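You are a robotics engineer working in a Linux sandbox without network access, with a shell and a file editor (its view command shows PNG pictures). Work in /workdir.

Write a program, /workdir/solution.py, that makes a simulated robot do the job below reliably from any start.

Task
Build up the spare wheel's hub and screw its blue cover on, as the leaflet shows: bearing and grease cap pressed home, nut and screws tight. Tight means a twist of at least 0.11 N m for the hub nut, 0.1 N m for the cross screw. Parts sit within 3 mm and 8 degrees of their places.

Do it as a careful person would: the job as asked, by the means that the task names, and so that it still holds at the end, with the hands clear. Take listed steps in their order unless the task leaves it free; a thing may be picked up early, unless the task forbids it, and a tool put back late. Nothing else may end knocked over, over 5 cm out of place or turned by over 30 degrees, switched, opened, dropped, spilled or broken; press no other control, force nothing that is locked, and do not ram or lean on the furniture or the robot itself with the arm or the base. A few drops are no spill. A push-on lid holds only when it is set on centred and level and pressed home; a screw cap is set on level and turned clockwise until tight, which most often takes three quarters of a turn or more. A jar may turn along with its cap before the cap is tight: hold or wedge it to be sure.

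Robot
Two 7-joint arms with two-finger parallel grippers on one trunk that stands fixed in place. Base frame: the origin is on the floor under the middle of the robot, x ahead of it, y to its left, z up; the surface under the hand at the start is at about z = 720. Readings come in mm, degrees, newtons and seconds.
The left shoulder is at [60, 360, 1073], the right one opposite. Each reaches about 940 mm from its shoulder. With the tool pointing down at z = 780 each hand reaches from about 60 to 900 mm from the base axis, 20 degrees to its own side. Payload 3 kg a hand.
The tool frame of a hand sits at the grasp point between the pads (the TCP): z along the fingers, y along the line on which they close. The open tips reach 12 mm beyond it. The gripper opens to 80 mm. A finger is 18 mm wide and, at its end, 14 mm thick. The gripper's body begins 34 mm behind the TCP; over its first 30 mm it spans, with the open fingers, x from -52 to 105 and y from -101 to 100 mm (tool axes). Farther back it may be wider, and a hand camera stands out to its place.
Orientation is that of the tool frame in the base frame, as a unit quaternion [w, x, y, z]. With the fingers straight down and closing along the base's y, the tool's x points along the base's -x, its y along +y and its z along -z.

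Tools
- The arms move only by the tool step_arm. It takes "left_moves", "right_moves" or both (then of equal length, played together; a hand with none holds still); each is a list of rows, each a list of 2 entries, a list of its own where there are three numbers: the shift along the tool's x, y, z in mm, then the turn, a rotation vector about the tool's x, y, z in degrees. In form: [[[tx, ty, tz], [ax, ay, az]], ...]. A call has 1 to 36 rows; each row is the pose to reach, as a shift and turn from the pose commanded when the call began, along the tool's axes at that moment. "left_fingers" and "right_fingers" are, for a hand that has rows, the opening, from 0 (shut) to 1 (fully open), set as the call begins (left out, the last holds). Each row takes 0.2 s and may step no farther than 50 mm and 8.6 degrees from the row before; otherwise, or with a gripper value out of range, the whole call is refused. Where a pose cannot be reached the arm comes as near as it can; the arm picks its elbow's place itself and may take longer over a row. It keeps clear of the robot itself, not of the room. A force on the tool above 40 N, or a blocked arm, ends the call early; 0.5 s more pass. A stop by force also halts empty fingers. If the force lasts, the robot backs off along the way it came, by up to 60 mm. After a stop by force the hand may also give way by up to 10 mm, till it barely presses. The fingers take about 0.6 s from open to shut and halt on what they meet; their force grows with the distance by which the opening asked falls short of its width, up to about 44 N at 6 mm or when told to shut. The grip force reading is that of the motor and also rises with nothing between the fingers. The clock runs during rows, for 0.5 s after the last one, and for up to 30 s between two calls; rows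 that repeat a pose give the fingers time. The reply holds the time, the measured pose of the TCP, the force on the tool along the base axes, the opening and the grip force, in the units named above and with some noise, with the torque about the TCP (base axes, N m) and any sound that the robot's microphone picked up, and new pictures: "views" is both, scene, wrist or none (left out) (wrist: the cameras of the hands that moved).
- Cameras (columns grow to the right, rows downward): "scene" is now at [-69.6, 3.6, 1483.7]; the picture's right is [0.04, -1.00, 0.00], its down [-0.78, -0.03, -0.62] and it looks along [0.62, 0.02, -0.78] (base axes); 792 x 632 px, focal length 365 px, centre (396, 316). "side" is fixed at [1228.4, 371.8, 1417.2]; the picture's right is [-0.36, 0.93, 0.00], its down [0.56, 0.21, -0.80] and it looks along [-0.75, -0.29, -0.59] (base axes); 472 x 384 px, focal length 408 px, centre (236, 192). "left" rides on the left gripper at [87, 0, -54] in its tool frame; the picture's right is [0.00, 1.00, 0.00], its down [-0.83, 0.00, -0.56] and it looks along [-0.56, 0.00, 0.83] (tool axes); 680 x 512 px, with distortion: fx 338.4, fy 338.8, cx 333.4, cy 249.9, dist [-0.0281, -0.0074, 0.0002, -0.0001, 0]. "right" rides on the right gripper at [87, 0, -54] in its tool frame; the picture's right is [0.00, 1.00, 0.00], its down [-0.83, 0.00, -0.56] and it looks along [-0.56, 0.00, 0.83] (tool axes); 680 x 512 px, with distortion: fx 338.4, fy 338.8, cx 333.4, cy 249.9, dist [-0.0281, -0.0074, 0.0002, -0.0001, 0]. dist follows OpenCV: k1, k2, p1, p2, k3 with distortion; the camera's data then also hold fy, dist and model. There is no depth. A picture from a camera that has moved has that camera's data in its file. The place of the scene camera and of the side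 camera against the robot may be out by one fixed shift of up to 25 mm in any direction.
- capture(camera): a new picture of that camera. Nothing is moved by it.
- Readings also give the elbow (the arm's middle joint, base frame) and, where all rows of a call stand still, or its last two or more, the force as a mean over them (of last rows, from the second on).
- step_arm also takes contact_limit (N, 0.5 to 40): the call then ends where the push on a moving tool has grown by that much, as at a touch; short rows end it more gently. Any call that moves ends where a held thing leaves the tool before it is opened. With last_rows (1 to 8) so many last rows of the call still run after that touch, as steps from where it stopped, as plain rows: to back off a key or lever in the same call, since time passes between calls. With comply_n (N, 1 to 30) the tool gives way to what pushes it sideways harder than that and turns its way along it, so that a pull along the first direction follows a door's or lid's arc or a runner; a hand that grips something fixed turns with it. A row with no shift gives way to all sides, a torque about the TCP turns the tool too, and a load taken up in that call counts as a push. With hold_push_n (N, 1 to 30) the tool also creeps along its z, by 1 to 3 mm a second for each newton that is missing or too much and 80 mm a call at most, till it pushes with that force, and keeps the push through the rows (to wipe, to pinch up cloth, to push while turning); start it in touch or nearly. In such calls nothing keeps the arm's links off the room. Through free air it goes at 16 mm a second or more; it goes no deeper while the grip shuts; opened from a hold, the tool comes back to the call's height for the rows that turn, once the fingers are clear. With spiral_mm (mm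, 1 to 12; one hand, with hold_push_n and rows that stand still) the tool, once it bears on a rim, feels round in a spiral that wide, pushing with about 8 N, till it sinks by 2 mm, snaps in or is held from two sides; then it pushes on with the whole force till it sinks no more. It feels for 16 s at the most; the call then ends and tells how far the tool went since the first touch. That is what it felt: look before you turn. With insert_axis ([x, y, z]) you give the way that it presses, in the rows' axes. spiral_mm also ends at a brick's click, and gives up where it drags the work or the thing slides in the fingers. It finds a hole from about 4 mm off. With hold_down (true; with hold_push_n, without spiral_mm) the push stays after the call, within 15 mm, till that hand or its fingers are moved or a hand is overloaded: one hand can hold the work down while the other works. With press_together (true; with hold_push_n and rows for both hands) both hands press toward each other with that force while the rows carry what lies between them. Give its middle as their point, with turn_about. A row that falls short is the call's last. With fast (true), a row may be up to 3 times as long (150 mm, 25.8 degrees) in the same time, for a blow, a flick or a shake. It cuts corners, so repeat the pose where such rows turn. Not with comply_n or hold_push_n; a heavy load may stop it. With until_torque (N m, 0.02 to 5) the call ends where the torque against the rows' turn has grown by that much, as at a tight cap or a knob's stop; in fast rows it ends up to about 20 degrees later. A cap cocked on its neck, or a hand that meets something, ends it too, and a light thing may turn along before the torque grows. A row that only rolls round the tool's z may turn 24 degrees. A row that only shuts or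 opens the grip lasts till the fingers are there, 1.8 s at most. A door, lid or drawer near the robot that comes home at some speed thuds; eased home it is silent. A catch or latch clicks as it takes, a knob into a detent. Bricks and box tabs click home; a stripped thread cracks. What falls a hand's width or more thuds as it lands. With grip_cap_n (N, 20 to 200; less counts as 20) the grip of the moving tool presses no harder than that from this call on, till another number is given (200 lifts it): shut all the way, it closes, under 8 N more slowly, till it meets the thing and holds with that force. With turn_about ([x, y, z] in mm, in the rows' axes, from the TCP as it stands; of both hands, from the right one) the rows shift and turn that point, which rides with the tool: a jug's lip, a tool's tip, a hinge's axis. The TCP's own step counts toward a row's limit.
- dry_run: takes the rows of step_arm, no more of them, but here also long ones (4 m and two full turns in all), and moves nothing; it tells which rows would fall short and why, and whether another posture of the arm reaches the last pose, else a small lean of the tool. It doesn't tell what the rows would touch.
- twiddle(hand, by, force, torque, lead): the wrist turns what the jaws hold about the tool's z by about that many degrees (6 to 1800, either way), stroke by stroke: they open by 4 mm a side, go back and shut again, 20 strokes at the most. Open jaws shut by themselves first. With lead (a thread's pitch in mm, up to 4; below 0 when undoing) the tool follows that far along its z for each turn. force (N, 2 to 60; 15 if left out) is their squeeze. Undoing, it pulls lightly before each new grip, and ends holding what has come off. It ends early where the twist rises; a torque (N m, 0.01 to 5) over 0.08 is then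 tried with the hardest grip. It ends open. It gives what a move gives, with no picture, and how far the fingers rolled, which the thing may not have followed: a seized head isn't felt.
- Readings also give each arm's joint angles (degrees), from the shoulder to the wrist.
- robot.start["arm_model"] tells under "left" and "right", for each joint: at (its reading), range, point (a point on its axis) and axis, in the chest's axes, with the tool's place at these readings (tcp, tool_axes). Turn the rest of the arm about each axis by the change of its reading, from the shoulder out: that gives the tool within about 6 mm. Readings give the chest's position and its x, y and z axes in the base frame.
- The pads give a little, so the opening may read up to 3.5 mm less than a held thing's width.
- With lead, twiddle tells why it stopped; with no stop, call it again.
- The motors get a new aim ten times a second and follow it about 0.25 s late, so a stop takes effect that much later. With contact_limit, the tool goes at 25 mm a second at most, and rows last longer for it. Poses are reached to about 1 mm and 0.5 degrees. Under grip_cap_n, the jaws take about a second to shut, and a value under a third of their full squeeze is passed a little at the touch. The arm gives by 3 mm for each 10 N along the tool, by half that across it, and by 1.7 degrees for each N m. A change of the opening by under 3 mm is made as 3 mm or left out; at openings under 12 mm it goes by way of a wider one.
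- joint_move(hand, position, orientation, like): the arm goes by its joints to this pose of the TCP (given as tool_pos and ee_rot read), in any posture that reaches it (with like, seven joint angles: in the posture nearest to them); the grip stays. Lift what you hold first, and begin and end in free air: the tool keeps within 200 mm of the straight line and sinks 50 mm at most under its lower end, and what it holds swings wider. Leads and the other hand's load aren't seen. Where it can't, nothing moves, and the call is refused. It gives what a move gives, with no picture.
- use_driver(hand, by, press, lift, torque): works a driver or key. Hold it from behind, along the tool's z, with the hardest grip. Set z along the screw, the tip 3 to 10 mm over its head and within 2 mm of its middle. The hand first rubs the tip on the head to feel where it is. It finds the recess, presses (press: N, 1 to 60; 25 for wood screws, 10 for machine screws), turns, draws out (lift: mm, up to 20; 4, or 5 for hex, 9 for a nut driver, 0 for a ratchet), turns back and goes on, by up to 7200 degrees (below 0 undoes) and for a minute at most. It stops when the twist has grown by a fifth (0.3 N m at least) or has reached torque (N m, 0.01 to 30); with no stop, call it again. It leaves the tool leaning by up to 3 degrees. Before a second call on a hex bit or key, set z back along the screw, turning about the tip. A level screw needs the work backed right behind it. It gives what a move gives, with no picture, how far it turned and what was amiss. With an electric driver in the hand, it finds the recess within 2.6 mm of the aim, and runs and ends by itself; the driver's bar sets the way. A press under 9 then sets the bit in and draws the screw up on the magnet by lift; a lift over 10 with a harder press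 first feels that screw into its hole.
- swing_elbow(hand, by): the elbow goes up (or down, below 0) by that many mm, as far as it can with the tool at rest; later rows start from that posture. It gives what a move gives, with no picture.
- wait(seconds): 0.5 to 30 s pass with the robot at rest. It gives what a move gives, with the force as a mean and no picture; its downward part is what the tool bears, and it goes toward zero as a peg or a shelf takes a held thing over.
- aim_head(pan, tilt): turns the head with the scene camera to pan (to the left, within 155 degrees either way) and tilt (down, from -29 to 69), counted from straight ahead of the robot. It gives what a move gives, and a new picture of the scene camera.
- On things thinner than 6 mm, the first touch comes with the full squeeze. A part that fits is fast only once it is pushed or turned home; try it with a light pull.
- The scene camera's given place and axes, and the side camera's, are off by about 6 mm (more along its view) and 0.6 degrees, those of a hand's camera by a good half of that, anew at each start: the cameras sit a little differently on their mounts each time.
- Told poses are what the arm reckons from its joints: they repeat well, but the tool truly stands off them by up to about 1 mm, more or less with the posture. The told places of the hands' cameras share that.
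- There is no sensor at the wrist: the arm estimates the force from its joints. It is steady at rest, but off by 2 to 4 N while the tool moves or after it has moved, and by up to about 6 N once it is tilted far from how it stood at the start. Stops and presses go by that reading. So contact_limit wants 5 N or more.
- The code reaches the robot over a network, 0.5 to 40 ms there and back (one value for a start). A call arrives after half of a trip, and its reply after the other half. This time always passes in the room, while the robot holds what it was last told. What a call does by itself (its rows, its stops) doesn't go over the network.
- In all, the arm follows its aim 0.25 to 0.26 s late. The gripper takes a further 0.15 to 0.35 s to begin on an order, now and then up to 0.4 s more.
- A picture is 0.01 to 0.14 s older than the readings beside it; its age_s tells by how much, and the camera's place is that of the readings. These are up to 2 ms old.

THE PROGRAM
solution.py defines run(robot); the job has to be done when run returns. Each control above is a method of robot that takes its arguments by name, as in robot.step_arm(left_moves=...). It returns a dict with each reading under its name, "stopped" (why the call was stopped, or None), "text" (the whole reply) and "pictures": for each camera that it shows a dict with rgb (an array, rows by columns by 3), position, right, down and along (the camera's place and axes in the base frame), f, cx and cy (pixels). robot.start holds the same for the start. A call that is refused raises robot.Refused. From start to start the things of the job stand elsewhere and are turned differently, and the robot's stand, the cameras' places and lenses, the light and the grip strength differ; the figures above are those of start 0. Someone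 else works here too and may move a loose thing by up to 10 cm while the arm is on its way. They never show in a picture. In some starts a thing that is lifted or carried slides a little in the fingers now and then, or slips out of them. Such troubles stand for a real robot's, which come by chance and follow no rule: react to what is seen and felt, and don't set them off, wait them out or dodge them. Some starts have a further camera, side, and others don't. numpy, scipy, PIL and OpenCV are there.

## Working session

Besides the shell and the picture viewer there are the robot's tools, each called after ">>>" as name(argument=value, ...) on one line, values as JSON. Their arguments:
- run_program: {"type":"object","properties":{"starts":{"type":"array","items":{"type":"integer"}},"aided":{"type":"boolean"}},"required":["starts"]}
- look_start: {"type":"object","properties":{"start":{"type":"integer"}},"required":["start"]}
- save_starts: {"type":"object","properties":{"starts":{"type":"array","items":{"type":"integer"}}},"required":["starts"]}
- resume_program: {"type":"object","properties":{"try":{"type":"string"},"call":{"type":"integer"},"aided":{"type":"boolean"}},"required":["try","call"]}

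Start 0 reads:
time_s: 0.0
left_tool_pos: [368.7, 421.4, 1076.8]
left_ee_rot: [0.0, 0.0, 1.0, 0.0]
left_force: [0.0, 0.0, 0.0]
left_moment: [0.0, 0.0, 0.0]
left_opening: 79.9
left_grip_force: 0.0
left_joint angles: [-13.4, -43.8, 2.0, 156.8, 1.5, 66.9, -12.6]
left_elbow: [-94.1, 319.9, 1357.9]
right_tool_pos: [574.2, 31.7, 1033.1]
right_ee_rot: [0.0, 0.001, 1.0, 0.0]
right_force: [0.0, 0.0, 0.0]
right_moment: [0.0, 0.0, 0.0]
right_opening: 79.9
right_grip_force: 0.1
right_joint angles: [33.4, 18.9, 4.4, 98.9, -1.6, 62.3, 38.4]
right_elbow: [207.0, -255.8, 1345.0]
chest position: [-0.1, -0.1, 1073.0]
chest axes: [[1.0, 0.0, 0.0], [0.0, 1.0, 0.0], [0.0, 0.0, 1.0]]
head pan, tilt: [2.2, 51.7]
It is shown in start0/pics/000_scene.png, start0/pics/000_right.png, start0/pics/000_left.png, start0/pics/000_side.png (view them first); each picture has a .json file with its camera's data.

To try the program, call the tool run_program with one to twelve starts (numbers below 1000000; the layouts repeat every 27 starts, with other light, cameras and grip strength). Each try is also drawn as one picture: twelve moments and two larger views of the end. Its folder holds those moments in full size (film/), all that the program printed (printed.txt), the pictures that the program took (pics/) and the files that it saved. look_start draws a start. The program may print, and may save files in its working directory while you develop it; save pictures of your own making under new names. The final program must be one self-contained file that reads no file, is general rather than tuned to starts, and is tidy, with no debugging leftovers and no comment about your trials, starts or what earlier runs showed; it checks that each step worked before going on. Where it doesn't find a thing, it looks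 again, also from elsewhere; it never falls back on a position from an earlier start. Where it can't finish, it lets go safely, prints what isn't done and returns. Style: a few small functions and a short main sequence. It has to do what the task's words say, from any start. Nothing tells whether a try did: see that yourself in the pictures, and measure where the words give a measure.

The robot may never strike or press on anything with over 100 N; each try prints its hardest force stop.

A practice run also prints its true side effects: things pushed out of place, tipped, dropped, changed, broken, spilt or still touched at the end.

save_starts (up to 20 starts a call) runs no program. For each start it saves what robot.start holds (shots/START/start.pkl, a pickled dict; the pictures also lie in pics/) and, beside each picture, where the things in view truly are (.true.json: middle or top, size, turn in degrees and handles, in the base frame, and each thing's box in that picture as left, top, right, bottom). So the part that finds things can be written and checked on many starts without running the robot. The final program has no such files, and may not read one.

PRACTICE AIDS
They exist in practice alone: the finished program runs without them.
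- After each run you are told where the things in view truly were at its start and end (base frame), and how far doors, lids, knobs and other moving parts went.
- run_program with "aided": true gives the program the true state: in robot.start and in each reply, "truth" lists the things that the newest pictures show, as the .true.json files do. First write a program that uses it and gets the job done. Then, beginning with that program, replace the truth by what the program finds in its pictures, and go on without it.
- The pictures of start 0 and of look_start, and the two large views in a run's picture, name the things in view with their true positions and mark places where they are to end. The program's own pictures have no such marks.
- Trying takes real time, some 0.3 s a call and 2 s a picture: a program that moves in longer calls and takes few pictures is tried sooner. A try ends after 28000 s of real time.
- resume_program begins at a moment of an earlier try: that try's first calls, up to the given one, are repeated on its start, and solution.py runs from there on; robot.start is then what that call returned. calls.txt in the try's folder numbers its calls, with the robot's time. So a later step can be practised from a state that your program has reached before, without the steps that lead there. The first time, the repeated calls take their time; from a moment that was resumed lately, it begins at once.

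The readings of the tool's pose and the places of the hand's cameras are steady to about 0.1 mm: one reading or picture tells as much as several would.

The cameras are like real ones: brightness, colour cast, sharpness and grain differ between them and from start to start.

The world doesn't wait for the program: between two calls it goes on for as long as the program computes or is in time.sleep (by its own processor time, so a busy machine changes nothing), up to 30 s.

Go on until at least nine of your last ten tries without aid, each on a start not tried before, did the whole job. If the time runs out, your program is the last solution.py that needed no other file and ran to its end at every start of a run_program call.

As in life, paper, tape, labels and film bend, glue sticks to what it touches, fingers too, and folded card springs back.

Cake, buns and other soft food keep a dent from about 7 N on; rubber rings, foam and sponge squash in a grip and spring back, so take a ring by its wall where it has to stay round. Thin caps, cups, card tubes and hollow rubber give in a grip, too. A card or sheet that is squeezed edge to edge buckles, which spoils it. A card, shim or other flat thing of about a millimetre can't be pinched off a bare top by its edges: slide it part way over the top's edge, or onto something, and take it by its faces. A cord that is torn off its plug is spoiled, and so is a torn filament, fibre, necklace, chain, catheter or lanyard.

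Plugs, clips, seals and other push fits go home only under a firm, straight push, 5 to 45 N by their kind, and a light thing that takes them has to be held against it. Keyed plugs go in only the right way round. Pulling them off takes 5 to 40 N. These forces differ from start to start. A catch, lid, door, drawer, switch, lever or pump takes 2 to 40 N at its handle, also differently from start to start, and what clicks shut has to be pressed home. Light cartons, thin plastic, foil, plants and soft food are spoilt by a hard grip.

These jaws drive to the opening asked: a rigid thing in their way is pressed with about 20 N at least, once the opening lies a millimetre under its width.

```bash
cd /workdir; ls -laR . | head -60; for f in start0/pics/*.json; do echo $f; cat $f; echo; done; nproc; free -g; python3 --version; pip list 2>/dev/null
```

```text
.:
total 16
drwxr-xr-x  4 agent agent 4096 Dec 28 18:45 .
drwxr-xr-x 22 root  root  4096 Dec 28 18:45 ..
drwxr-xr-x  2 agent agent 4096 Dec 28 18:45 pics
drwxr-xr-x  3 agent agent 4096 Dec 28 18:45 start0

./pics:
total 8
drwxr-xr-x 2 agent agent 4096 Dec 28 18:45 .
drwxr-xr-x 4 agent agent 4096 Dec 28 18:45 ..

./start0:
total 12
drwxr-xr-x 3 agent agent 4096 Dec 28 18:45 .
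drwxr-xr-x 4 agent agent 4096 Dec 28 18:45 ..
drwxr-xr-x 2 agent agent 4096 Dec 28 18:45 pics

./start0/pics:
total 1956
drwxr-xr-x 2 agent agent   4096 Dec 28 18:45 .
drwxr-xr-x 3 agent agent   4096 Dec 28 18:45 ..
-rw-r--r-- 1 agent agent    275 Jan  1  1970 000_left.json
-rw-r--r-- 1 agent agent 493746 Jan  1  1970 000_left.png
-rw-r--r-- 1 agent agent    274 Jan  1  1970 000_right.json
-rw-r--r-- 1 agent agent 487742 Jan  1  1970 000_right.png
-rw-r--r-- 1 agent agent    194 Jan  1  1970 000_scene.json
-rw-r--r-- 1 agent agent 698418 Jan  1  1970 000_scene.png
-rw-r--r-- 1 agent agent    197 Jan  1  1970 000_side.json
-rw-r--r-- 1 agent agent 287733 Jan  1  1970 000_side.png
start0/pics/000_left.json
{"position": [282.3, 421.6, 1129.0], "right": [0.0011, 1.0, -0.0003], "down": [0.8261, -0.0007, 0.5635], "along": [0.5635, -0.0009, -0.8262], "f": 338.4, "cx": 333.4, "cy": 249.9, "fy": 338.8, "dist": [-0.0281, -0.0074, 0.0002, -0.0001, 0], "model": "radial", "age_s": 0.034}
start0/pics/000_right.json
{"position": [487.6, 31.9, 1086.0], "right": [0.0023, 1.0, -0.0004], "down": [0.8266, -0.0017, 0.5627], "along": [0.5627, -0.0016, -0.8266], "f": 338.4, "cx": 333.4, "cy": 249.9, "fy": 338.8, "dist": [-0.0281, -0.0074, 0.0002, -0.0001, 0], "model": "radial", "age_s": 0.028}
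start0/pics/000_scene.json
{"position": [-69.6, 3.6, 1483.7], "right": [0.0383, -0.9993, 0.0], "down": [-0.7842, -0.0301, -0.6198], "along": [0.6194, 0.0238, -0.7847], "f": 364.7, "cx": 396.0, "cy": 316.0, "age_s": 0.026}
start0/pics/000_side.json
{"position": [1228.4, 371.8, 1417.2], "right": [-0.3587, 0.9334, 0.0], "down": [0.5551, 0.2133, -0.8039], "along": [-0.7504, -0.2884, -0.5947], "f": 407.7, "cx": 236.0, "cy": 192.0, "age_s": 0.039}
2
               total        used        free      shared  buff/cache   available
Mem:               3           0           3           0           0           3
Swap:              0           0           0
Python 3.13.15
```

View /workdir/start0/pics/000_scene.png

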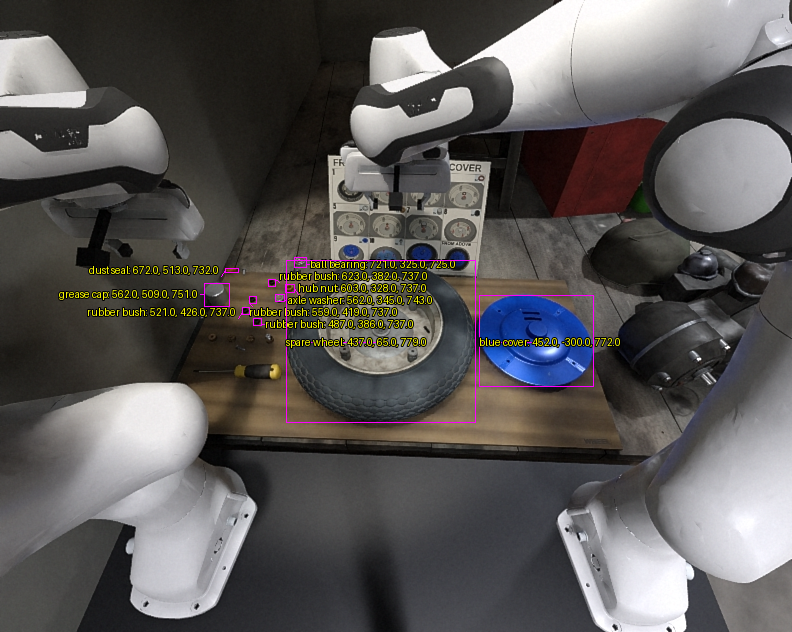

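View /workdir/start0/pics/000_right.png

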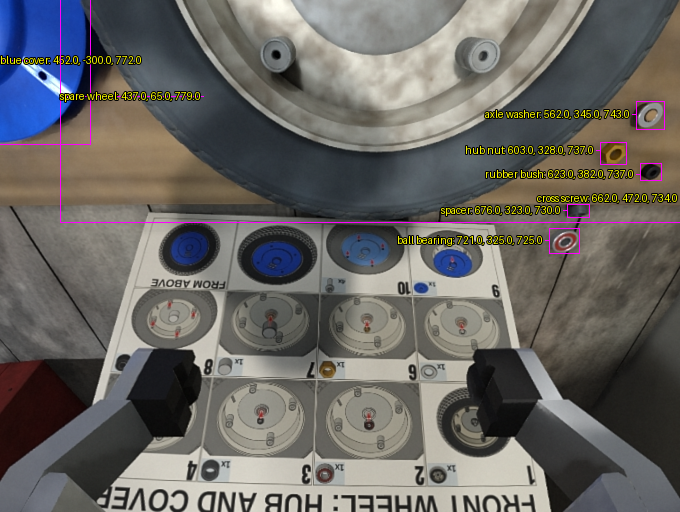

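View /workdir/start0/pics/000_left.png

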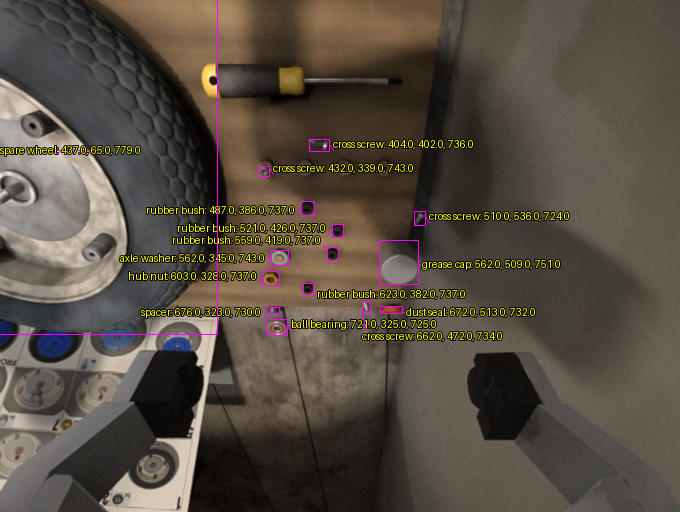

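View /workdir/start0/pics/000_side.png

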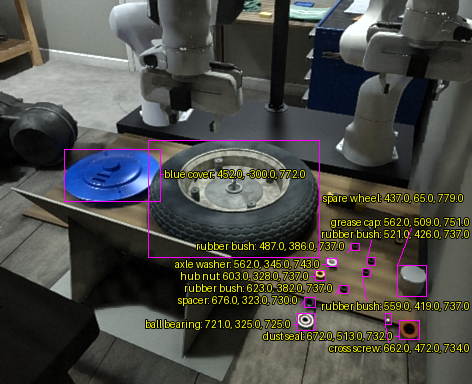

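>>> save_starts(starts=[0,1,2,3,4,5,6,7,8,9,10,11,12,13,14,15,16,17,18,19])

```text
shots/0: start.pkl, pics/000_scene.true.json, pics/000_right.true.json, pics/000_left.true.json, pics/000_side.true.json
shots/1: start.pkl, pics/000_scene.true.json, pics/000_right.true.json, pics/000_left.true.json, pics/000_side.true.json
shots/2: start.pkl, pics/000_scene.true.json, pics/000_right.true.json, pics/000_left.true.json, pics/000_side.true.json
shots/3: start.pkl, pics/000_scene.true.json, pics/000_right.true.json, pics/000_left.true.json, pics/000_side.true.json
shots/4: start.pkl, pics/000_scene.true.json, pics/000_right.true.json, pics/000_left.true.json, pics/000_side.true.json
shots/5: start.pkl, pics/000_scene.true.json, pics/000_right.true.json, pics/000_left.true.json, pics/000_side.true.json
shots/6: start.pkl, pics/000_scene.true.json, pics/000_right.true.json, pics/000_left.true.json, pics/000_side.true.json
shots/7: start.pkl, pics/000_scene.true.json, pics/000_right.true.json, pics/000_left.true.json, pics/000_side.true.json
shots/8: start.pkl, pics/000_scene.true.json, pics/000_right.true.json, pics/000_left.true.json, pics/000_side.true.json
shots/9: start.pkl, pics/000_scene.true.json, pics/000_right.true.json, pics/000_left.true.json, pics/000_side.true.json
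shots/10: start.pkl, pics/000_scene.true.json, pics/000_right.true.json, pics/000_left.true.json, pics/000_side.true.json
shots/11: start.pkl, pics/000_scene.true.json, pics/000_right.true.json, pics/000_left.true.json, pics/000_side.true.json
shots/12: start.pkl, pics/000_scene.true.json, pics/000_right.true.json, pics/000_left.true.json, pics/000_side.true.json
shots/13: start.pkl, pics/000_scene.true.json, pics/000_right.true.json, pics/000_left.true.json, pics/000_side.true.json
shots/14: start.pkl, pics/000_scene.true.json, pics/000_right.true.json, pics/000_left.true.json, pics/000_side.true.json
shots/15: start.pkl, pics/000_scene.true.json, pics/000_right.true.json, pics/000_left.true.json, pics/000_side.true.json
shots/16: start.pkl, pics/000_scene.true.json, pics/000_right.true.json, pics/000_left.true.json, pics/000_side.true.json
shots/17: start.pkl, pics/000_scene.true.json, pics/000_right.true.json, pics/000_left.true.json, pics/000_side.true.json
shots/18: start.pkl, pics/000_scene.true.json, pics/000_right.true.json, pics/000_left.true.json, pics/000_side.true.json
shots/19: start.pkl, pics/000_scene.true.json, pics/000_right.true.json, pics/000_left.true.json, pics/000_side.true.json
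```

```bash
cd /workdir; python3 -c "
import numpy, scipy, PIL, cv2
print(numpy.__version__, scipy.__version__, PIL.__version__, cv2.__version__)
"; python3 -c "import matplotlib" ; python3 -c "import sklearn"; python3 -c "import torch"; which gcc g++ cc; df -h .
```

```text
2.3.5 1.16.1 12.3.0 4.12.0
Filesystem      Size  Used Avail Use% Mounted on
/dev/vda        252G  1.5G   80G   2% /Traceback (most recent call last):
  File "<string>", line 1, in <module>
    import matplotlib
ModuleNotFoundError: No module named 'matplotlib'
Traceback (most recent call last):
  File "<string>", line 1, in <module>
    import sklearn
ModuleNotFoundError: No module named 'sklearn'
Traceback (most recent call last):
  File "<string>", line 1, in <module>
    import torch
ModuleNotFoundError: No module named 'torch'
which: no gcc in (/usr/local/sbin:/usr/local/bin:/usr/sbin:/usr/bin:/sbin:/bin)
which: no g++ in (/usr/local/sbin:/usr/local/bin:/usr/sbin:/usr/bin:/sbin:/bin)
which: no cc in (/usr/local/sbin:/usr/local/bin:/usr/sbin:/usr/bin:/sbin:/bin)
```

>>> save_starts(starts=[20,21,22,23,24,25,26,27,28,29])

```text
shots/20: start.pkl, pics/000_scene.true.json, pics/000_right.true.json, pics/000_left.true.json, pics/000_side.true.json
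shots/21: start.pkl, pics/000_scene.true.json, pics/000_right.true.json, pics/000_left.true.json, pics/000_side.true.json
shots/22: start.pkl, pics/000_scene.true.json, pics/000_right.true.json, pics/000_left.true.json, pics/000_side.true.json
shots/23: start.pkl, pics/000_scene.true.json, pics/000_right.true.json, pics/000_left.true.json, pics/000_side.true.json
shots/24: start.pkl, pics/000_scene.true.json, pics/000_right.true.json, pics/000_left.true.json, pics/000_side.true.json
shots/25: start.pkl, pics/000_scene.true.json, pics/000_right.true.json, pics/000_left.true.json, pics/000_side.true.json
shots/26: start.pkl, pics/000_scene.true.json, pics/000_right.true.json, pics/000_left.true.json, pics/000_side.true.json
shots/27: start.pkl, pics/000_scene.true.json, pics/000_right.true.json, pics/000_left.true.json, pics/000_side.true.json
shots/28: start.pkl, pics/000_scene.true.json, pics/000_right.true.json, pics/000_left.true.json, pics/000_side.true.json
shots/29: start.pkl, pics/000_scene.true.json, pics/000_right.true.json, pics/000_left.true.json, pics/000_side.true.json
```

```bash
cd /workdir; ls shots/0 shots/0/pics; cat shots/0/pics/000_scene.true.json; echo; cat shots/0/pics/000_left.true.json; python3 -c "
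import pickle
d=pickle.load(open('shots/0/start.pkl','rb'))
for k,v in d.items():
    if k=='pictures':
        for c,p in v.items(): print(c,{a:(b if a!='rgb' else b.shape) for a,b in p.items()})
    else: print(k,':',v)
"
```

```text
shots/0:
pics
start.pkl

shots/0/pics:
000_left.json
000_left.png
000_left.true.json
000_right.json
000_right.png
000_right.true.json
000_scene.json
000_scene.png
000_scene.true.json
000_side.json
000_side.png
000_side.true.json
{"time_s": 0.0, "things": [{"name": "spacer", "centre": [676.0, 323.0, 730.0], "size": [20.0, 20.0, 10.0], "yaw": -28.0, "tilt": 45, "foot_top_z": [718.0, 743.0]}, {"name": "dust seal", "centre": [672.0, 513.0, 732.0], "size": [34.0, 34.0, 7.0], "yaw": 8.0, "tilt": 37, "foot_top_z": [718.0, 746.0], "box": [225, 268, 238, 272]}, {"name": "axle washer", "centre": [562.0, 345.0, 743.0], "size": [24.0, 24.0, 2.0], "yaw": -90.0, "tilt": 0, "foot_top_z": [742.0, 744.0], "box": [275, 294, 284, 301]}, {"name": "rubber bush", "centre": [559.0, 419.0, 737.0], "size": [16.0, 16.0, 10.0], "yaw": -46.0, "tilt": 0, "foot_top_z": [732.0, 742.0], "box": [249, 296, 256, 303]}, {"name": "rubber bush", "centre": [521.0, 426.0, 737.0], "size": [16.0, 16.0, 10.0], "yaw": -29.0, "tilt": 0, "foot_top_z": [732.0, 742.0], "box": [242, 307, 249, 314]}, {"name": "rubber bush", "centre": [487.0, 386.0, 737.0], "size": [16.0, 16.0, 10.0], "yaw": -90.0, "tilt": 0, "foot_top_z": [732.0, 742.0], "box": [253, 318, 261, 325]}, {"name": "rubber bush", "centre": [623.0, 382.0, 737.0], "size": [16.0, 16.0, 10.0], "yaw": 146.0, "tilt": 0, "foot_top_z": [732.0, 742.0], "box": [268, 279, 275, 286]}, {"name": "blue cover", "centre": [452.0, -300.0, 772.0], "size": [264.0, 264.0, 31.0], "yaw": -90.0, "tilt": 0, "foot_top_z": [756.0, 787.0], "box": [479, 295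, 593, 386]}, {"name": "ball bearing", "centre": [721.0, 325.0, 725.0], "size": [32.0, 32.0, 10.0], "yaw": 6.0, "tilt": 0, "foot_top_z": [720.0, 730.0], "box": [294, 257, 306, 267]}, {"name": "hub nut", "centre": [603.0, 328.0, 737.0], "size": [19.0, 22.0, 10.0], "yaw": 59.0, "tilt": 0, "foot_top_z": [732.0, 742.0], "box": [285, 284, 294, 292]}, {"name": "grease cap", "centre": [562.0, 509.0, 751.0], "size": [51.0, 51.0, 39.0], "yaw": -149.0, "tilt": 0, "foot_top_z": [732.0, 771.0], "box": [204, 283, 229, 306]}, {"name": "cross screw", "centre": [510.0, 536.0, 724.0], "size": [11.0, 11.0, 22.0], "yaw": 71.0, "tilt": 81, "foot_top_z": [716.0, 732.0]}, {"name": "cross screw", "centre": [662.0, 472.0, 734.0], "size": [11.0, 11.0, 22.0], "yaw": 106.0, "tilt": 90, "foot_top_z": [727.0, 741.0]}, {"name": "cross screw", "centre": [404.0, 402.0, 736.0], "size": [11.0, 11.0, 22.0], "yaw": -45.0, "tilt": 80, "foot_top_z": [728.0, 744.0]}, {"name": "cross screw", "centre": [432.0, 339.0, 743.0], "size": [11.0, 11.0, 22.0], "yaw": -90.0, "tilt": 0, "foot_top_z": [732.0, 754.0]}, {"name": "spare wheel", "centre": [437.0, 65.0, 779.0], "size": [434.0, 434.0, 94.0], "yaw": -90.0, "tilt": 0, "foot_top_z": [732.0, 826.0], "box": [286, 260, 475, 422]}]}
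{"time_s": 0.0, "things": [{"name": "spacer", "centre": [676.0, 323.0, 730.0], "size": [20.0, 20.0, 10.0], "yaw": -28.0, "tilt": 45, "foot_top_z": [718.0, 743.0], "box": [267, 307, 279, 313]}, {"name": "dust seal", "centre": [672.0, 513.0, 732.0], "size": [34.0, 34.0, 7.0], "yaw": 8.0, "tilt": 37, "foot_top_z": [718.0, 746.0], "box": [380, 306, 402, 313]}, {"name": "axle washer", "centre": [562.0, 345.0, 743.0], "size": [24.0, 24.0, 2.0], "yaw": -90.0, "tilt": 0, "foot_top_z": [742.0, 744.0], "box": [271, 250, 288, 265]}, {"name": "rubber bush", "centre": [559.0, 419.0, 737.0], "size": [16.0, 16.0, 10.0], "yaw": -46.0, "tilt": 0, "foot_top_z": [732.0, 742.0], "box": [327, 247, 338, 260]}, {"name": "rubber bush", "centre": [521.0, 426.0, 737.0], "size": [16.0, 16.0, 10.0], "yaw": -29.0, "tilt": 0, "foot_top_z": [732.0, 742.0], "box": [332, 224, 343, 237]}, {"name": "rubber bush", "centre": [487.0, 386.0, 737.0], "size": [16.0, 16.0, 10.0], "yaw": -90.0, "tilt": 0, "foot_top_z": [732.0, 742.0], "box": [301, 201, 314, 215]}, {"name": "rubber bush", "centre": [623.0, 382.0, 737.0], "size": [16.0, 16.0, 10.0], "yaw": 146.0, "tilt": 0, "foot_top_z": [732.0, 742.0], "box": [303, 283, 313, 294]}, {"name": "blue cover", "centre": [452.0, -300.0, 772.0], "size": [264.0, 264.0, 31.0], "yaw": -90.0, "tilt": 0, "foot_top_z": [756.0, 787.0]}, {"name": "ball bearing", "centre": [721.0, 325.0, 725.0], "size": [32.0, 32.0, 10.0], "yaw": 6.0, "tilt": 0, "foot_top_z": [720.0, 730.0], "box": [267, 319, 287, 335]}, {"name": "hub nut", "centre": [603.0, 328.0, 737.0], "size": [19.0, 22.0, 10.0], "yaw": 59.0, "tilt": 0, "foot_top_z": [732.0, 742.0], "box": [263, 271, 279, 285]}, {"name": "grease cap", "centre": [562.0, 509.0, 751.0], "size": [51.0, 51.0, 39.0], "yaw": -149.0, "tilt": 0, "foot_top_z":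 [732.0, 771.0], "box": [379, 240, 418, 284]}, {"name": "cross screw", "centre": [510.0, 536.0, 724.0], "size": [11.0, 11.0, 22.0], "yaw": 71.0, "tilt": 81, "foot_top_z": [716.0, 732.0], "box": [414, 211, 425, 225]}, {"name": "cross screw", "centre": [662.0, 472.0, 734.0], "size": [11.0, 11.0, 22.0], "yaw": 106.0, "tilt": 90, "foot_top_z": [727.0, 741.0], "box": [362, 301, 370, 313]}, {"name": "cross screw", "centre": [404.0, 402.0, 736.0], "size": [11.0, 11.0, 22.0], "yaw": -45.0, "tilt": 80, "foot_top_z": [728.0, 744.0], "box": [309, 139, 329, 151]}, {"name": "cross screw", "centre": [432.0, 339.0, 743.0], "size": [11.0, 11.0, 22.0], "yaw": -90.0, "tilt": 0, "foot_top_z": [732.0, 754.0], "box": [259, 166, 269, 176]}, {"name": "spare wheel", "centre": [437.0, 65.0, 779.0], "size": [434.0, 434.0, 94.0], "yaw": -90.0, "tilt": 0, "foot_top_z": [732.0, 826.0], "box": [-31, -31, 217, 334]}]}stopped : None
text : time_s: 0.0
left_tool_pos: [368.7, 421.4, 1076.8]
left_ee_rot: [0.0, 0.0, 1.0, 0.0]
left_force: [0.0, 0.0, 0.0]
left_moment: [0.0, 0.0, 0.0]
left_opening: 79.9
left_grip_force: 0.0
left_joint angles: [-13.4, -43.8, 2.0, 156.8, 1.5, 66.9, -12.6]
left_elbow: [-94.1, 319.9, 1357.9]
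right_tool_pos: [574.2, 31.7, 1033.1]
right_ee_rot: [0.0, 0.001, 1.0, 0.0]
right_force: [0.0, 0.0, 0.0]
right_moment: [0.0, 0.0, 0.0]
right_opening: 79.9
right_grip_force: 0.1
right_joint angles: [33.4, 18.9, 4.4, 98.9, -1.6, 62.3, 38.4]
right_elbow: [207.0, -255.8, 1345.0]
chest position: [-0.1, -0.1, 1073.0]
chest axes: [[1.0, 0.0, 0.0], [0.0, 1.0, 0.0], [0.0, 0.0, 1.0]]
head pan, tilt: [2.2, 51.7]
time_s : 0.0
left_tool_pos : [368.7, 421.4, 1076.8]
left_ee_rot : [0.0, 0.0, 1.0, 0.0]
left_force : [0.0, 0.0, 0.0]
left_moment : [0.0, 0.0, 0.0]
left_opening : 79.9
left_grip_force : 0.0
left_joint angles : [-13.4, -43.8, 2.0, 156.8, 1.5, 66.9, -12.6]
left_elbow : [-94.1, 319.9, 1357.9]
right_tool_pos : [574.2, 31.7, 1033.1]
right_ee_rot : [0.0, 0.001, 1.0, 0.0]
right_force : [0.0, 0.0, 0.0]
right_moment : [0.0, 0.0, 0.0]
right_opening : 79.9
right_grip_force : 0.1
right_joint angles : [33.4, 18.9, 4.4, 98.9, -1.6, 62.3, 38.4]
right_elbow : [207.0, -255.8, 1345.0]
chest position : [-0.1, -0.1, 1073.0]
chest axes : [[1.0, 0.0, 0.0], [0.0, 1.0, 0.0], [0.0, 0.0, 1.0]]
head pan, tilt : [2.2, 51.7]
scene {'position': array([ -69.6,    3.6, 1483.7]), 'right': array([ 0.0383, -0.9993,  0.    ]), 'down': array([-0.7842, -0.0301, -0.6198]), 'along': array([ 0.6194,  0.0238, -0.7847]), 'f': 364.7, 'cx': 396.0, 'cy': 316.0, 'age_s': 0.026, 'rgb': (632, 792, 3)}
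right {'position': array([ 487.6,   31.9, 1086. ]), 'right': array([ 2.3e-03,  1.0e+00, -4.0e-04]), 'down': array([ 0.8266, -0.0017,  0.5627]), 'along': array([ 0.5627, -0.0016, -0.8266]), 'f': 338.4, 'cx': 333.4, 'cy': 249.9, 'fy': 338.8, 'dist': array([-0.0281, -0.0074,  0.0002, -0.0001,  0.    ]), 'model': 'radial', 'age_s': 0.028, 'rgb': (512, 680, 3)}
left {'position': array([ 282.3,  421.6, 1129. ]), 'right': array([ 1.1e-03,  1.0e+00, -3.0e-04]), 'down': array([ 8.261e-01, -7.000e-04,  5.635e-01]), 'along': array([ 0.5635, -0.0009, -0.8262]), 'f': 338.4, 'cx': 333.4, 'cy': 249.9, 'fy': 338.8, 'dist': array([-0.0281, -0.0074,  0.0002, -0.0001,  0.    ]), 'model': 'radial', 'age_s': 0.034, 'rgb': (512, 680, 3)}
side {'position': array([1228.4,  371.8, 1417.2]), 'right': array([-0.3587,  0.9334,  0.    ]), 'down': array([ 0.5551,  0.2133, -0.8039]), 'along': array([-0.7504, -0.2884, -0.5947]), 'f': 407.7, 'cx': 236.0, 'cy': 192.0, 'age_s': 0.039, 'rgb': (384, 472, 3)}
arm_model : {'left': {'at': [-13.43, -43.8, 1.98, 156.82, 1.49, 66.92, -12.62], 'range': [[-164.0, 164.0], [-99.0, 99.0], [-164.0, 164.0], [6.0, 174.0], [-164.0, 164.0], [-33.0, 179.0], [-209.0, 119.0]], 'point': [[60.0, 360.0, 0.0], [60.0, 360.0, 0.0], [-152.7, 309.2, 228.1], [-94.2, 320.2, 285.2], [282.7, 402.2, 210.8], [282.7, 402.2, 210.8], [368.6, 421.4, 103.8]], 'axis': [[0.0, 0.0, -1.0], [-0.2323, 0.9726, 0.0], [0.6732, 0.1608, -0.7218], [-0.2079, 0.9779, 0.024], [-0.8981, -0.2005, 0.3913], [-0.2179, 0.976, 0.0], [-0.0007, -0.0002, 1.0]], 'slides': [False, False, False, False, False, False, False], 'tcp': [368.7, 421.4, 3.8], 'tool_axes': [[-1.0, 0.0006, -0.0007], [0.0006, 1.0, 0.0002], [0.0007, 0.0002, -1.0]]}, 'right': {'at': [33.37, 18.87, 4.41, 98.88, -1.59, 62.29, 38.39], 'range': [[-164.0,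 164.0], [-99.0, 99.0], [-164.0, 164.0], [6.0, 174.0], [-164.0, 164.0], [-33.0, 179.0], [-209.0, 119.0]], 'point': [[60.0, -360.0, 0.0], [60.0, -360.0, 0.0], [145.3, -303.8, 299.0], [206.9, -255.7, 272.4], [505.2, -23.0, 167.0], [505.2, -23.0, 167.0], [574.3, 31.5, 60.0]], 'axis': [[0.0, 0.0, 1.0], [-0.5501, 0.8351, 0.0], [0.2701, 0.1779, 0.9463], [-0.6092, 0.7926, 0.0249], [0.695, 0.5487, -0.4647], [-0.6196, 0.7849, 0.0003], [0.0002, 0.0005, -1.0]], 'slides': [False, False, False, False, False, False, False], 'tcp': [574.3, 31.6, -40.0], 'tool_axes': [[-1.0, 0.0018, -0.0002], [0.0018, 1.0, 0.0005], [0.0002, 0.0005, -1.0]]}}
```

```bash
cd /workdir; cat > tbl.py <<'E'
import json,glob,pickle,sys
for s in range(30):
    d=pickle.load(open(f'shots/{s}/start.pkl','rb'))
    th={}
    L=[]
    for f in sorted(glob.glob(f'shots/{s}/pics/*.true.json')):
        for t in json.load(open(f))['things']:
            k=(t['name'],tuple(t['centre']))
            if k not in th: th[k]=t
    print('== start',s, list(d['pictures']), d['left_tool_pos'], d['right_tool_pos'], d['chest position'])
    for k,t in sorted(th.items()):
        print('   ',t['name'],t['centre'],t['size'],t['yaw'],t['tilt'],t['foot_top_z'], {a:b for a,b in t.items() if a not in('name','centre','size','yaw','tilt','foot_top_z','box')} or '')
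E
python3 tbl.py | head -130
```

```text
== start 0 ['scene', 'right', 'left', 'side'] [368.7, 421.4, 1076.8] [574.2, 31.7, 1033.1] [-0.1, -0.1, 1073.0]
    axle washer [562.0, 345.0, 743.0] [24.0, 24.0, 2.0] -90.0 0 [742.0, 744.0] 
    ball bearing [721.0, 325.0, 725.0] [32.0, 32.0, 10.0] 6.0 0 [720.0, 730.0] 
    blue cover [452.0, -300.0, 772.0] [264.0, 264.0, 31.0] -90.0 0 [756.0, 787.0] 
    cross screw [404.0, 402.0, 736.0] [11.0, 11.0, 22.0] -45.0 80 [728.0, 744.0] 
    cross screw [432.0, 339.0, 743.0] [11.0, 11.0, 22.0] -90.0 0 [732.0, 754.0] 
    cross screw [510.0, 536.0, 724.0] [11.0, 11.0, 22.0] 71.0 81 [716.0, 732.0] 
    cross screw [662.0, 472.0, 734.0] [11.0, 11.0, 22.0] 106.0 90 [727.0, 741.0] 
    dust seal [672.0, 513.0, 732.0] [34.0, 34.0, 7.0] 8.0 37 [718.0, 746.0] 
    grease cap [562.0, 509.0, 751.0] [51.0, 51.0, 39.0] -149.0 0 [732.0, 771.0] 
    hub nut [603.0, 328.0, 737.0] [19.0, 22.0, 10.0] 59.0 0 [732.0, 742.0] 
    rubber bush [487.0, 386.0, 737.0] [16.0, 16.0, 10.0] -90.0 0 [732.0, 742.0] 
    rubber bush [521.0, 426.0, 737.0] [16.0, 16.0, 10.0] -29.0 0 [732.0, 742.0] 
    rubber bush [559.0, 419.0, 737.0] [16.0, 16.0, 10.0] -46.0 0 [732.0, 742.0] 
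    rubber bush [623.0, 382.0, 737.0] [16.0, 16.0, 10.0] 146.0 0 [732.0, 742.0] 
    spacer [676.0, 323.0, 730.0] [20.0, 20.0, 10.0] -28.0 45 [718.0, 743.0] 
    spare wheel [437.0, 65.0, 779.0] [434.0, 434.0, 94.0] -90.0 0 [732.0, 826.0] 
== start 1 ['scene', 'right', 'left', 'side'] [267.2, 404.1, 1118.3] [483.8, 33.0, 1032.1] [-0.1, 0.1, 1073.0]
    axle washer [562.0, 345.0, 743.0] [24.0, 24.0, 2.0] -90.0 0 [742.0, 744.0] 
    ball bearing [623.0, 317.0, 737.0] [32.0, 32.0, 10.0] 79.0 0 [732.0, 742.0] 
    blue cover [452.0, -300.0, 772.0] [264.0, 264.0, 31.0] -90.0 0 [756.0, 787.0] 
    cross screw [432.0, 339.0, 743.0] [11.0, 11.0, 22.0] -90.0 0 [732.0, 754.0] 
    cross screw [432.0, 386.0, 743.0] [11.0, 11.0, 22.0] -90.0 0 [732.0, 754.0] 
    cross screw [523.0, 473.0, 736.0] [11.0, 11.0, 22.0] -157.0 80 [729.0, 743.0] 
    cross screw [568.0, 537.0, 731.0] [11.0, 11.0, 22.0] 61.0 180 [720.0, 742.0] 
    dust seal [646.0, 473.0, 735.0] [34.0, 34.0, 7.0] -31.0 0 [732.0, 739.0] 
    grease cap [397.0, 433.0, 751.0] [51.0, 51.0, 39.0] 9.0 0 [732.0, 771.0] 
    hub nut [562.0, 405.0, 737.0] [19.0, 22.0, 10.0] -90.0 0 [732.0, 742.0] 
    rubber bush [379.0, 534.0, 725.0] [16.0, 16.0, 10.0] -73.0 0 [720.0, 730.0] 
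    rubber bush [491.0, 503.0, 737.0] [16.0, 16.0, 10.0] 35.0 0 [732.0, 742.0] 
    rubber bush [522.0, 307.0, 737.0] [16.0, 16.0, 10.0] -91.0 0 [732.0, 742.0] 
    rubber bush [719.0, 329.0, 725.0] [16.0, 16.0, 10.0] 108.0 0 [720.0, 730.0] 
    spacer [622.0, 405.0, 737.0] [20.0, 20.0, 10.0] -90.0 0 [732.0, 742.0] 
    spare wheel [437.0, 65.0, 779.0] [434.0, 434.0, 94.0] -90.0 0 [732.0, 826.0] 
== start 2 ['scene', 'right', 'left', 'side'] [308.7, 374.0, 1117.9] [482.5, 50.1, 1039.5] [-0.0, 0.0, 1073.0]
    axle washer [662.0, 345.0, 743.0] [24.0, 24.0, 2.0] -90.0 0 [742.0, 744.0] 
    ball bearing [776.0, 351.0, 732.0] [32.0, 32.0, 10.0] 27.0 31 [717.0, 747.0] 
    blue cover [552.0, -300.0, 772.0] [264.0, 264.0, 31.0] -90.0 0 [756.0, 787.0] 
    cross screw [532.0, 339.0, 743.0] [11.0, 11.0, 22.0] -90.0 0 [732.0, 754.0] 
    cross screw [532.0, 386.0, 743.0] [11.0, 11.0, 22.0] -90.0 0 [732.0, 754.0] 
    cross screw [616.0, 488.0, 736.0] [11.0, 11.0, 22.0] 112.0 80 [728.0, 744.0] 
    cross screw [630.0, 437.0, 736.0] [11.0, 11.0, 22.0] 50.0 80 [728.0, 744.0] 
    dust seal [743.0, 478.0, 735.0] [34.0, 34.0, 7.0] 52.0 0 [732.0, 739.0] 
    grease cap [678.0, 511.0, 751.0] [51.0, 51.0, 39.0] -90.0 0 [732.0, 771.0] 
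    hub nut [662.0, 405.0, 737.0] [19.0, 22.0, 10.0] -90.0 0 [732.0, 742.0] 
    rubber bush [541.0, 517.0, 737.0] [16.0, 16.0, 10.0] 63.0 0 [732.0, 742.0] 
    rubber bush [585.0, 408.0, 737.0] [16.0, 16.0, 10.0] -45.0 0 [732.0, 742.0] 
    rubber bush [587.0, 339.0, 737.0] [16.0, 16.0, 10.0] -90.0 0 [732.0, 742.0] 
    rubber bush [762.0, 533.0, 725.0] [16.0, 16.0, 10.0] -10.0 0 [720.0, 730.0] 
    spacer [720.0, 319.0, 737.0] [20.0, 20.0, 10.0] -118.0 0 [732.0, 742.0] 
    spare wheel [537.0, 65.0, 779.0] [434.0, 434.0, 94.0] -90.0 0 [732.0, 826.0] 
== start 3 ['scene', 'right', 'left', 'side'] [325.7, 430.0, 1118.0] [408.1, 46.0, 1091.7] [0.1, -0.1, 1073.0]
    axle washer [612.0, 395.0, 743.0] [24.0, 24.0, 2.0] -90.0 0 [742.0, 744.0] 
    ball bearing [685.0, 414.0, 737.0] [32.0, 32.0, 10.0] -36.0 0 [732.0, 742.0] 
    blue cover [502.0, -250.0, 772.0] [264.0, 264.0, 31.0] -90.0 0 [756.0, 787.0] 
    cross screw [401.0, 566.0, 736.0] [11.0, 11.0, 22.0] 104.0 80 [728.0, 744.0] 
    cross screw [433.0, 472.0, 736.0] [11.0, 11.0, 22.0] 74.0 80 [728.0, 744.0] 
    cross screw [482.0, 389.0, 743.0] [11.0, 11.0, 22.0] -90.0 0 [732.0, 754.0] 
    cross screw [482.0, 436.0, 743.0] [11.0, 11.0, 22.0] -90.0 0 [732.0, 754.0] 
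    dust seal [497.0, 580.0, 732.0] [34.0, 34.0, 7.0] 32.0 37 [715.0, 749.0] 
    grease cap [593.0, 565.0, 751.0] [51.0, 51.0, 39.0] 16.0 0 [732.0, 771.0] 
    hub nut [734.0, 414.0, 725.0] [19.0, 22.0, 10.0] -15.0 0 [720.0, 730.0] 
    rubber bush [611.0, 438.0, 737.0] [16.0, 16.0, 10.0] 46.0 0 [732.0, 742.0] 
    rubber bush [619.0, 498.0, 737.0] [16.0, 16.0, 10.0] 73.0 0 [732.0, 742.0] 
    rubber bush [677.0, 568.0, 737.0] [16.0, 16.0, 10.0] -50.0 0 [732.0, 742.0] 
    rubber bush [771.0, 363.0, 725.0] [16.0, 16.0, 10.0] -87.0 0 [720.0, 730.0] 
    spacer [774.0, 422.0, 725.0] [20.0, 20.0, 10.0] 54.0 0 [720.0, 730.0] 
    spare wheel [487.0, 115.0, 779.0] [434.0, 434.0, 94.0] -90.0 0 [732.0, 826.0] 
== start 4 ['scene', 'right', 'left', 'side'] [292.1, 387.2, 1116.1] [408.0, 47.4, 1072.3] [-0.1, 0.0, 1072.8]
    axle washer [662.0, 345.0, 743.0] [24.0, 24.0, 2.0] -90.0 0 [742.0, 744.0] 
    ball bearing [722.0, 345.0, 737.0] [32.0, 32.0, 10.0] -90.0 0 [732.0, 742.0] 
    blue cover [552.0, -300.0, 772.0] [264.0, 264.0, 31.0] -90.0 0 [756.0, 787.0] 
    cross screw [483.0, 403.0, 736.0] [11.0, 11.0, 22.0] -177.0 80 [728.0, 744.0] 
    cross screw [525.0, 529.0, 730.0] [11.0, 11.0, 22.0] 71.0 38 [718.0, 742.0] 
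    cross screw [532.0, 339.0, 743.0] [11.0, 11.0, 22.0] -90.0 0 [732.0, 754.0] 
    cross screw [539.0, 531.0, 724.0] [11.0, 11.0, 22.0] 95.0 81 [715.0, 733.0] 
    dust seal [773.0, 460.0, 732.0] [34.0, 34.0, 7.0] 166.0 35 [718.0, 746.0] 
    grease cap [665.0, 464.0, 751.0] [51.0, 51.0, 39.0] 53.0 0 [732.0, 771.0] 
    hub nut [816.0, 394.0, 725.0] [19.0, 22.0, 10.0] 120.0 0 [720.0, 730.0] 
    rubber bush [511.0, 451.0, 737.0] [16.0, 16.0, 10.0] -127.0 0 [732.0, 742.0] 
    rubber bush [587.0, 386.0, 737.0] [16.0, 16.0, 10.0] -90.0 0 [732.0, 742.0] 
    rubber bush [664.0, 403.0, 737.0] [16.0, 16.0, 10.0] -69.0 0 [732.0, 742.0] 
    rubber bush [674.0, 533.0, 725.0] [16.0, 16.0, 10.0] -135.0 180 [720.0, 730.0] 
    spacer [792.0, 399.0, 725.0] [20.0, 20.0, 10.0] -159.0 180 [720.0, 730.0] 
    spare wheel [537.0, 65.0, 779.0] [434.0, 434.0, 94.0] -90.0 0 [732.0, 826.0] 
== start 5 ['scene', 'right', 'left', 'side'] [356.9, 388.4, 1059.5] [480.4, 70.3, 1011.2] [-0.0, 0.1, 1073.0]
    axle washer [662.0, 445.0, 743.0] [24.0, 24.0, 2.0] -90.0 0 [742.0, 744.0] 
    ball bearing [743.0, 415.0, 737.0] [32.0, 32.0, 10.0] -84.0 0 [732.0, 742.0] 
    blue cover [552.0, -200.0, 772.0] [264.0, 264.0, 31.0] -90.0 0 [756.0, 787.0] 
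    cross screw [483.0, 512.0, 736.0] [11.0, 11.0, 22.0] 74.0 80 [729.0, 743.0] 
    cross screw [532.0, 439.0, 743.0] [11.0, 11.0, 22.0] -90.0 0 [732.0, 754.0] 
    cross screw [532.0, 486.0, 743.0] [11.0, 11.0, 22.0] -90.0 0 [732.0, 754.0] 
    cross screw [772.0, 554.0, 731.0] [11.0, 11.0, 22.0] 29.0 125 [720.0, 742.0] 
    dust seal [734.0, 575.0, 735.0] [34.0, 34.0, 7.0] -87.0 0 [732.0, 739.0] 
    grease cap [531.0, 621.0, 751.0] [51.0, 51.0, 39.0] -23.0 0 [732.0, 771.0] 
    hub nut [631.0, 492.0, 737.0] [19.0, 22.0, 10.0] 81.0 0 [732.0, 742.0] 
    rubber bush [691.0, 534.0, 737.0] [16.0, 16.0, 10.0] -141.0 0 [732.0, 742.0] 
    rubber bush [703.0, 429.0, 737.0] [16.0, 16.0, 10.0] 104.0 0 [732.0, 742.0] 
    rubber bush [708.0, 489.0, 737.0] [16.0, 16.0, 10.0] 7.0 0 [732.0, 742.0] 
    rubber bush [708.0, 617.0, 737.0] [16.0, 16.0, 10.0] -10.0 0 [732.0, 742.0] 
    spacer [775.0, 474.0, 730.0] [20.0, 20.0, 10.0] 160.0 51 [718.0, 743.0] 
    spare wheel [537.0, 165.0, 779.0] [434.0, 434.0, 94.0] -90.0 0 [732.0, 826.0] 
== start 6 ['scene', 'right', 'left', 'side'] [284.0, 393.2, 1073.9] [408.2, 46.0, 1059.8] [0.1, 0.1, 1073.0]
    axle washer [562.0, 345.0, 743.0] [24.0, 24.0, 2.0] -90.0 0 [742.0, 744.0] 
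    ball bearing [559.0, 408.0, 737.0] [32.0, 32.0, 10.0] 178.0 0 [732.0, 742.0] 
    blue cover [452.0, -300.0, 772.0] [264.0, 264.0, 31.0] -90.0 0 [756.0, 787.0] 
    cross screw [375.0, 456.0, 736.0] [11.0, 11.0, 22.0] -2.0 80 [729.0, 743.0] 
    cross screw [432.0, 339.0, 743.0] [11.0, 11.0, 22.0] -90.0 0 [732.0, 754.0] 
    cross screw [432.0, 386.0, 743.0] [11.0, 11.0, 22.0] -90.0 0 [732.0, 754.0] 
    cross screw [470.0, 447.0, 736.0] [11.0, 11.0, 22.0] 103.0 80 [729.0, 743.0] 
    dust seal [439.0, 510.0, 735.0] [34.0, 34.0, 7.0] 147.0 0 [732.0, 739.0] 
    grease cap [554.0, 475.0, 751.0] [51.0, 51.0, 39.0] -90.0 0 [732.0, 771.0] 
    hub nut [720.0, 404.0, 725.0] [19.0, 22.0, 10.0] -37.0 0 [720.0, 730.0] 
    rubber bush [492.0, 541.0, 728.0] [16.0, 16.0, 10.0] -140.0 149 [718.0, 738.0] 
    rubber bush [628.0, 538.0, 728.0] [16.0, 16.0, 10.0] 179.0 90 [718.0, 738.0] 
    rubber bush [701.0, 334.0, 728.0] [16.0, 16.0, 10.0] -58.0 90 [719.0, 737.0] 
    rubber bush [714.0, 364.0, 725.0] [16.0, 16.0, 10.0] 174.0 0 [720.0, 730.0] 
    spacer [622.0, 313.0, 737.0] [20.0, 20.0, 10.0] 132.0 0 [732.0, 742.0] 
    spare wheel [437.0, 65.0, 779.0] [434.0, 434.0, 94.0] -90.0 0 [732.0, 826.0] 
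== start 7 ['scene', 'right', 'left', 'side'] [440.8, 479.1, 1092.3] [605.3, 36.8, 1026.5] [0.0, 0.1, 1073.1]
    axle washer [562.0, 495.0, 743.0] [24.0, 24.0, 2.0] -90.0 0 [742.0, 744.0] 
    ball bearing [666.0, 471.0, 737.0] [32.0, 32.0, 10.0] 89.0 0 [732.0, 742.0] 
    blue cover [452.0, -150.0, 772.0] [264.0, 264.0, 31.0] -90.0 0 [756.0, 787.0] 
    cross screw [394.0, 589.0, 736.0] [11.0, 11.0, 22.0] -82.0 80 [729.0, 743.0] 
    cross screw [394.0, 619.0, 736.0] [11.0, 11.0, 22.0] 20.0 80 [729.0, 743.0] 
    cross screw [432.0, 489.0, 743.0] [11.0, 11.0, 22.0] -90.0 0 [732.0, 754.0] 
    cross screw [432.0, 536.0, 743.0] [11.0, 11.0, 22.0] -90.0 0 [732.0, 754.0] 
    dust seal [652.0, 560.0, 735.0] [34.0, 34.0, 7.0] -30.0 0 [732.0, 739.0] 
    grease cap [589.0, 654.0, 751.0] [51.0, 51.0, 39.0] 146.0 0 [732.0, 771.0] 
    hub nut [562.0, 555.0, 737.0] [19.0, 22.0, 10.0] -90.0 0 [732.0, 742.0] Traceback (most recent call last):
  File "/workdir/tbl.py", line 12, in <module>
    print('   ',t['name'],t['centre'],t['size'],t['yaw'],t['tilt'],t['foot_top_z'], {a:b for a,b in t.items() if a not in('name','centre','size','yaw','tilt','foot_top_z','box')} or '')
    ~~~~~^^^^^^^^^^^^^^^^^^^^^^^^^^^^^^^^^^^^^^^^^^^^^^^^^^^^^^^^^^^^^^^^^^^^^^^^^^^^^^^^^^^^^^^^^^^^^^^^^^^^^^^^^^^^^^^^^^^^^^^^^^^^^^^^^^^^^^^^^^^^^^^^^^^^^^^^^^^^^^^^^^^^^^^^^^^^^^^^
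BrokenPipeError: [Errno 32] Broken pipe
```

```bash
cd /workdir; mkdir -p v; python3 -c "
from PIL import Image
import numpy as np
for k in range(0,30,6):
    ims=[Image.open(f'shots/{s}/pics/000_scene.png').convert('RGB').crop((100,120,700,500)) for s in range(k,k+6)]
    W=Image.new('RGB',(1800,760))
    for i,im in enumerate(ims): W.paste(im,((i%3)*600,(i//3)*380))
    W.save(f'v/scenes{k}.png')
"
```

```text
(no output)
```

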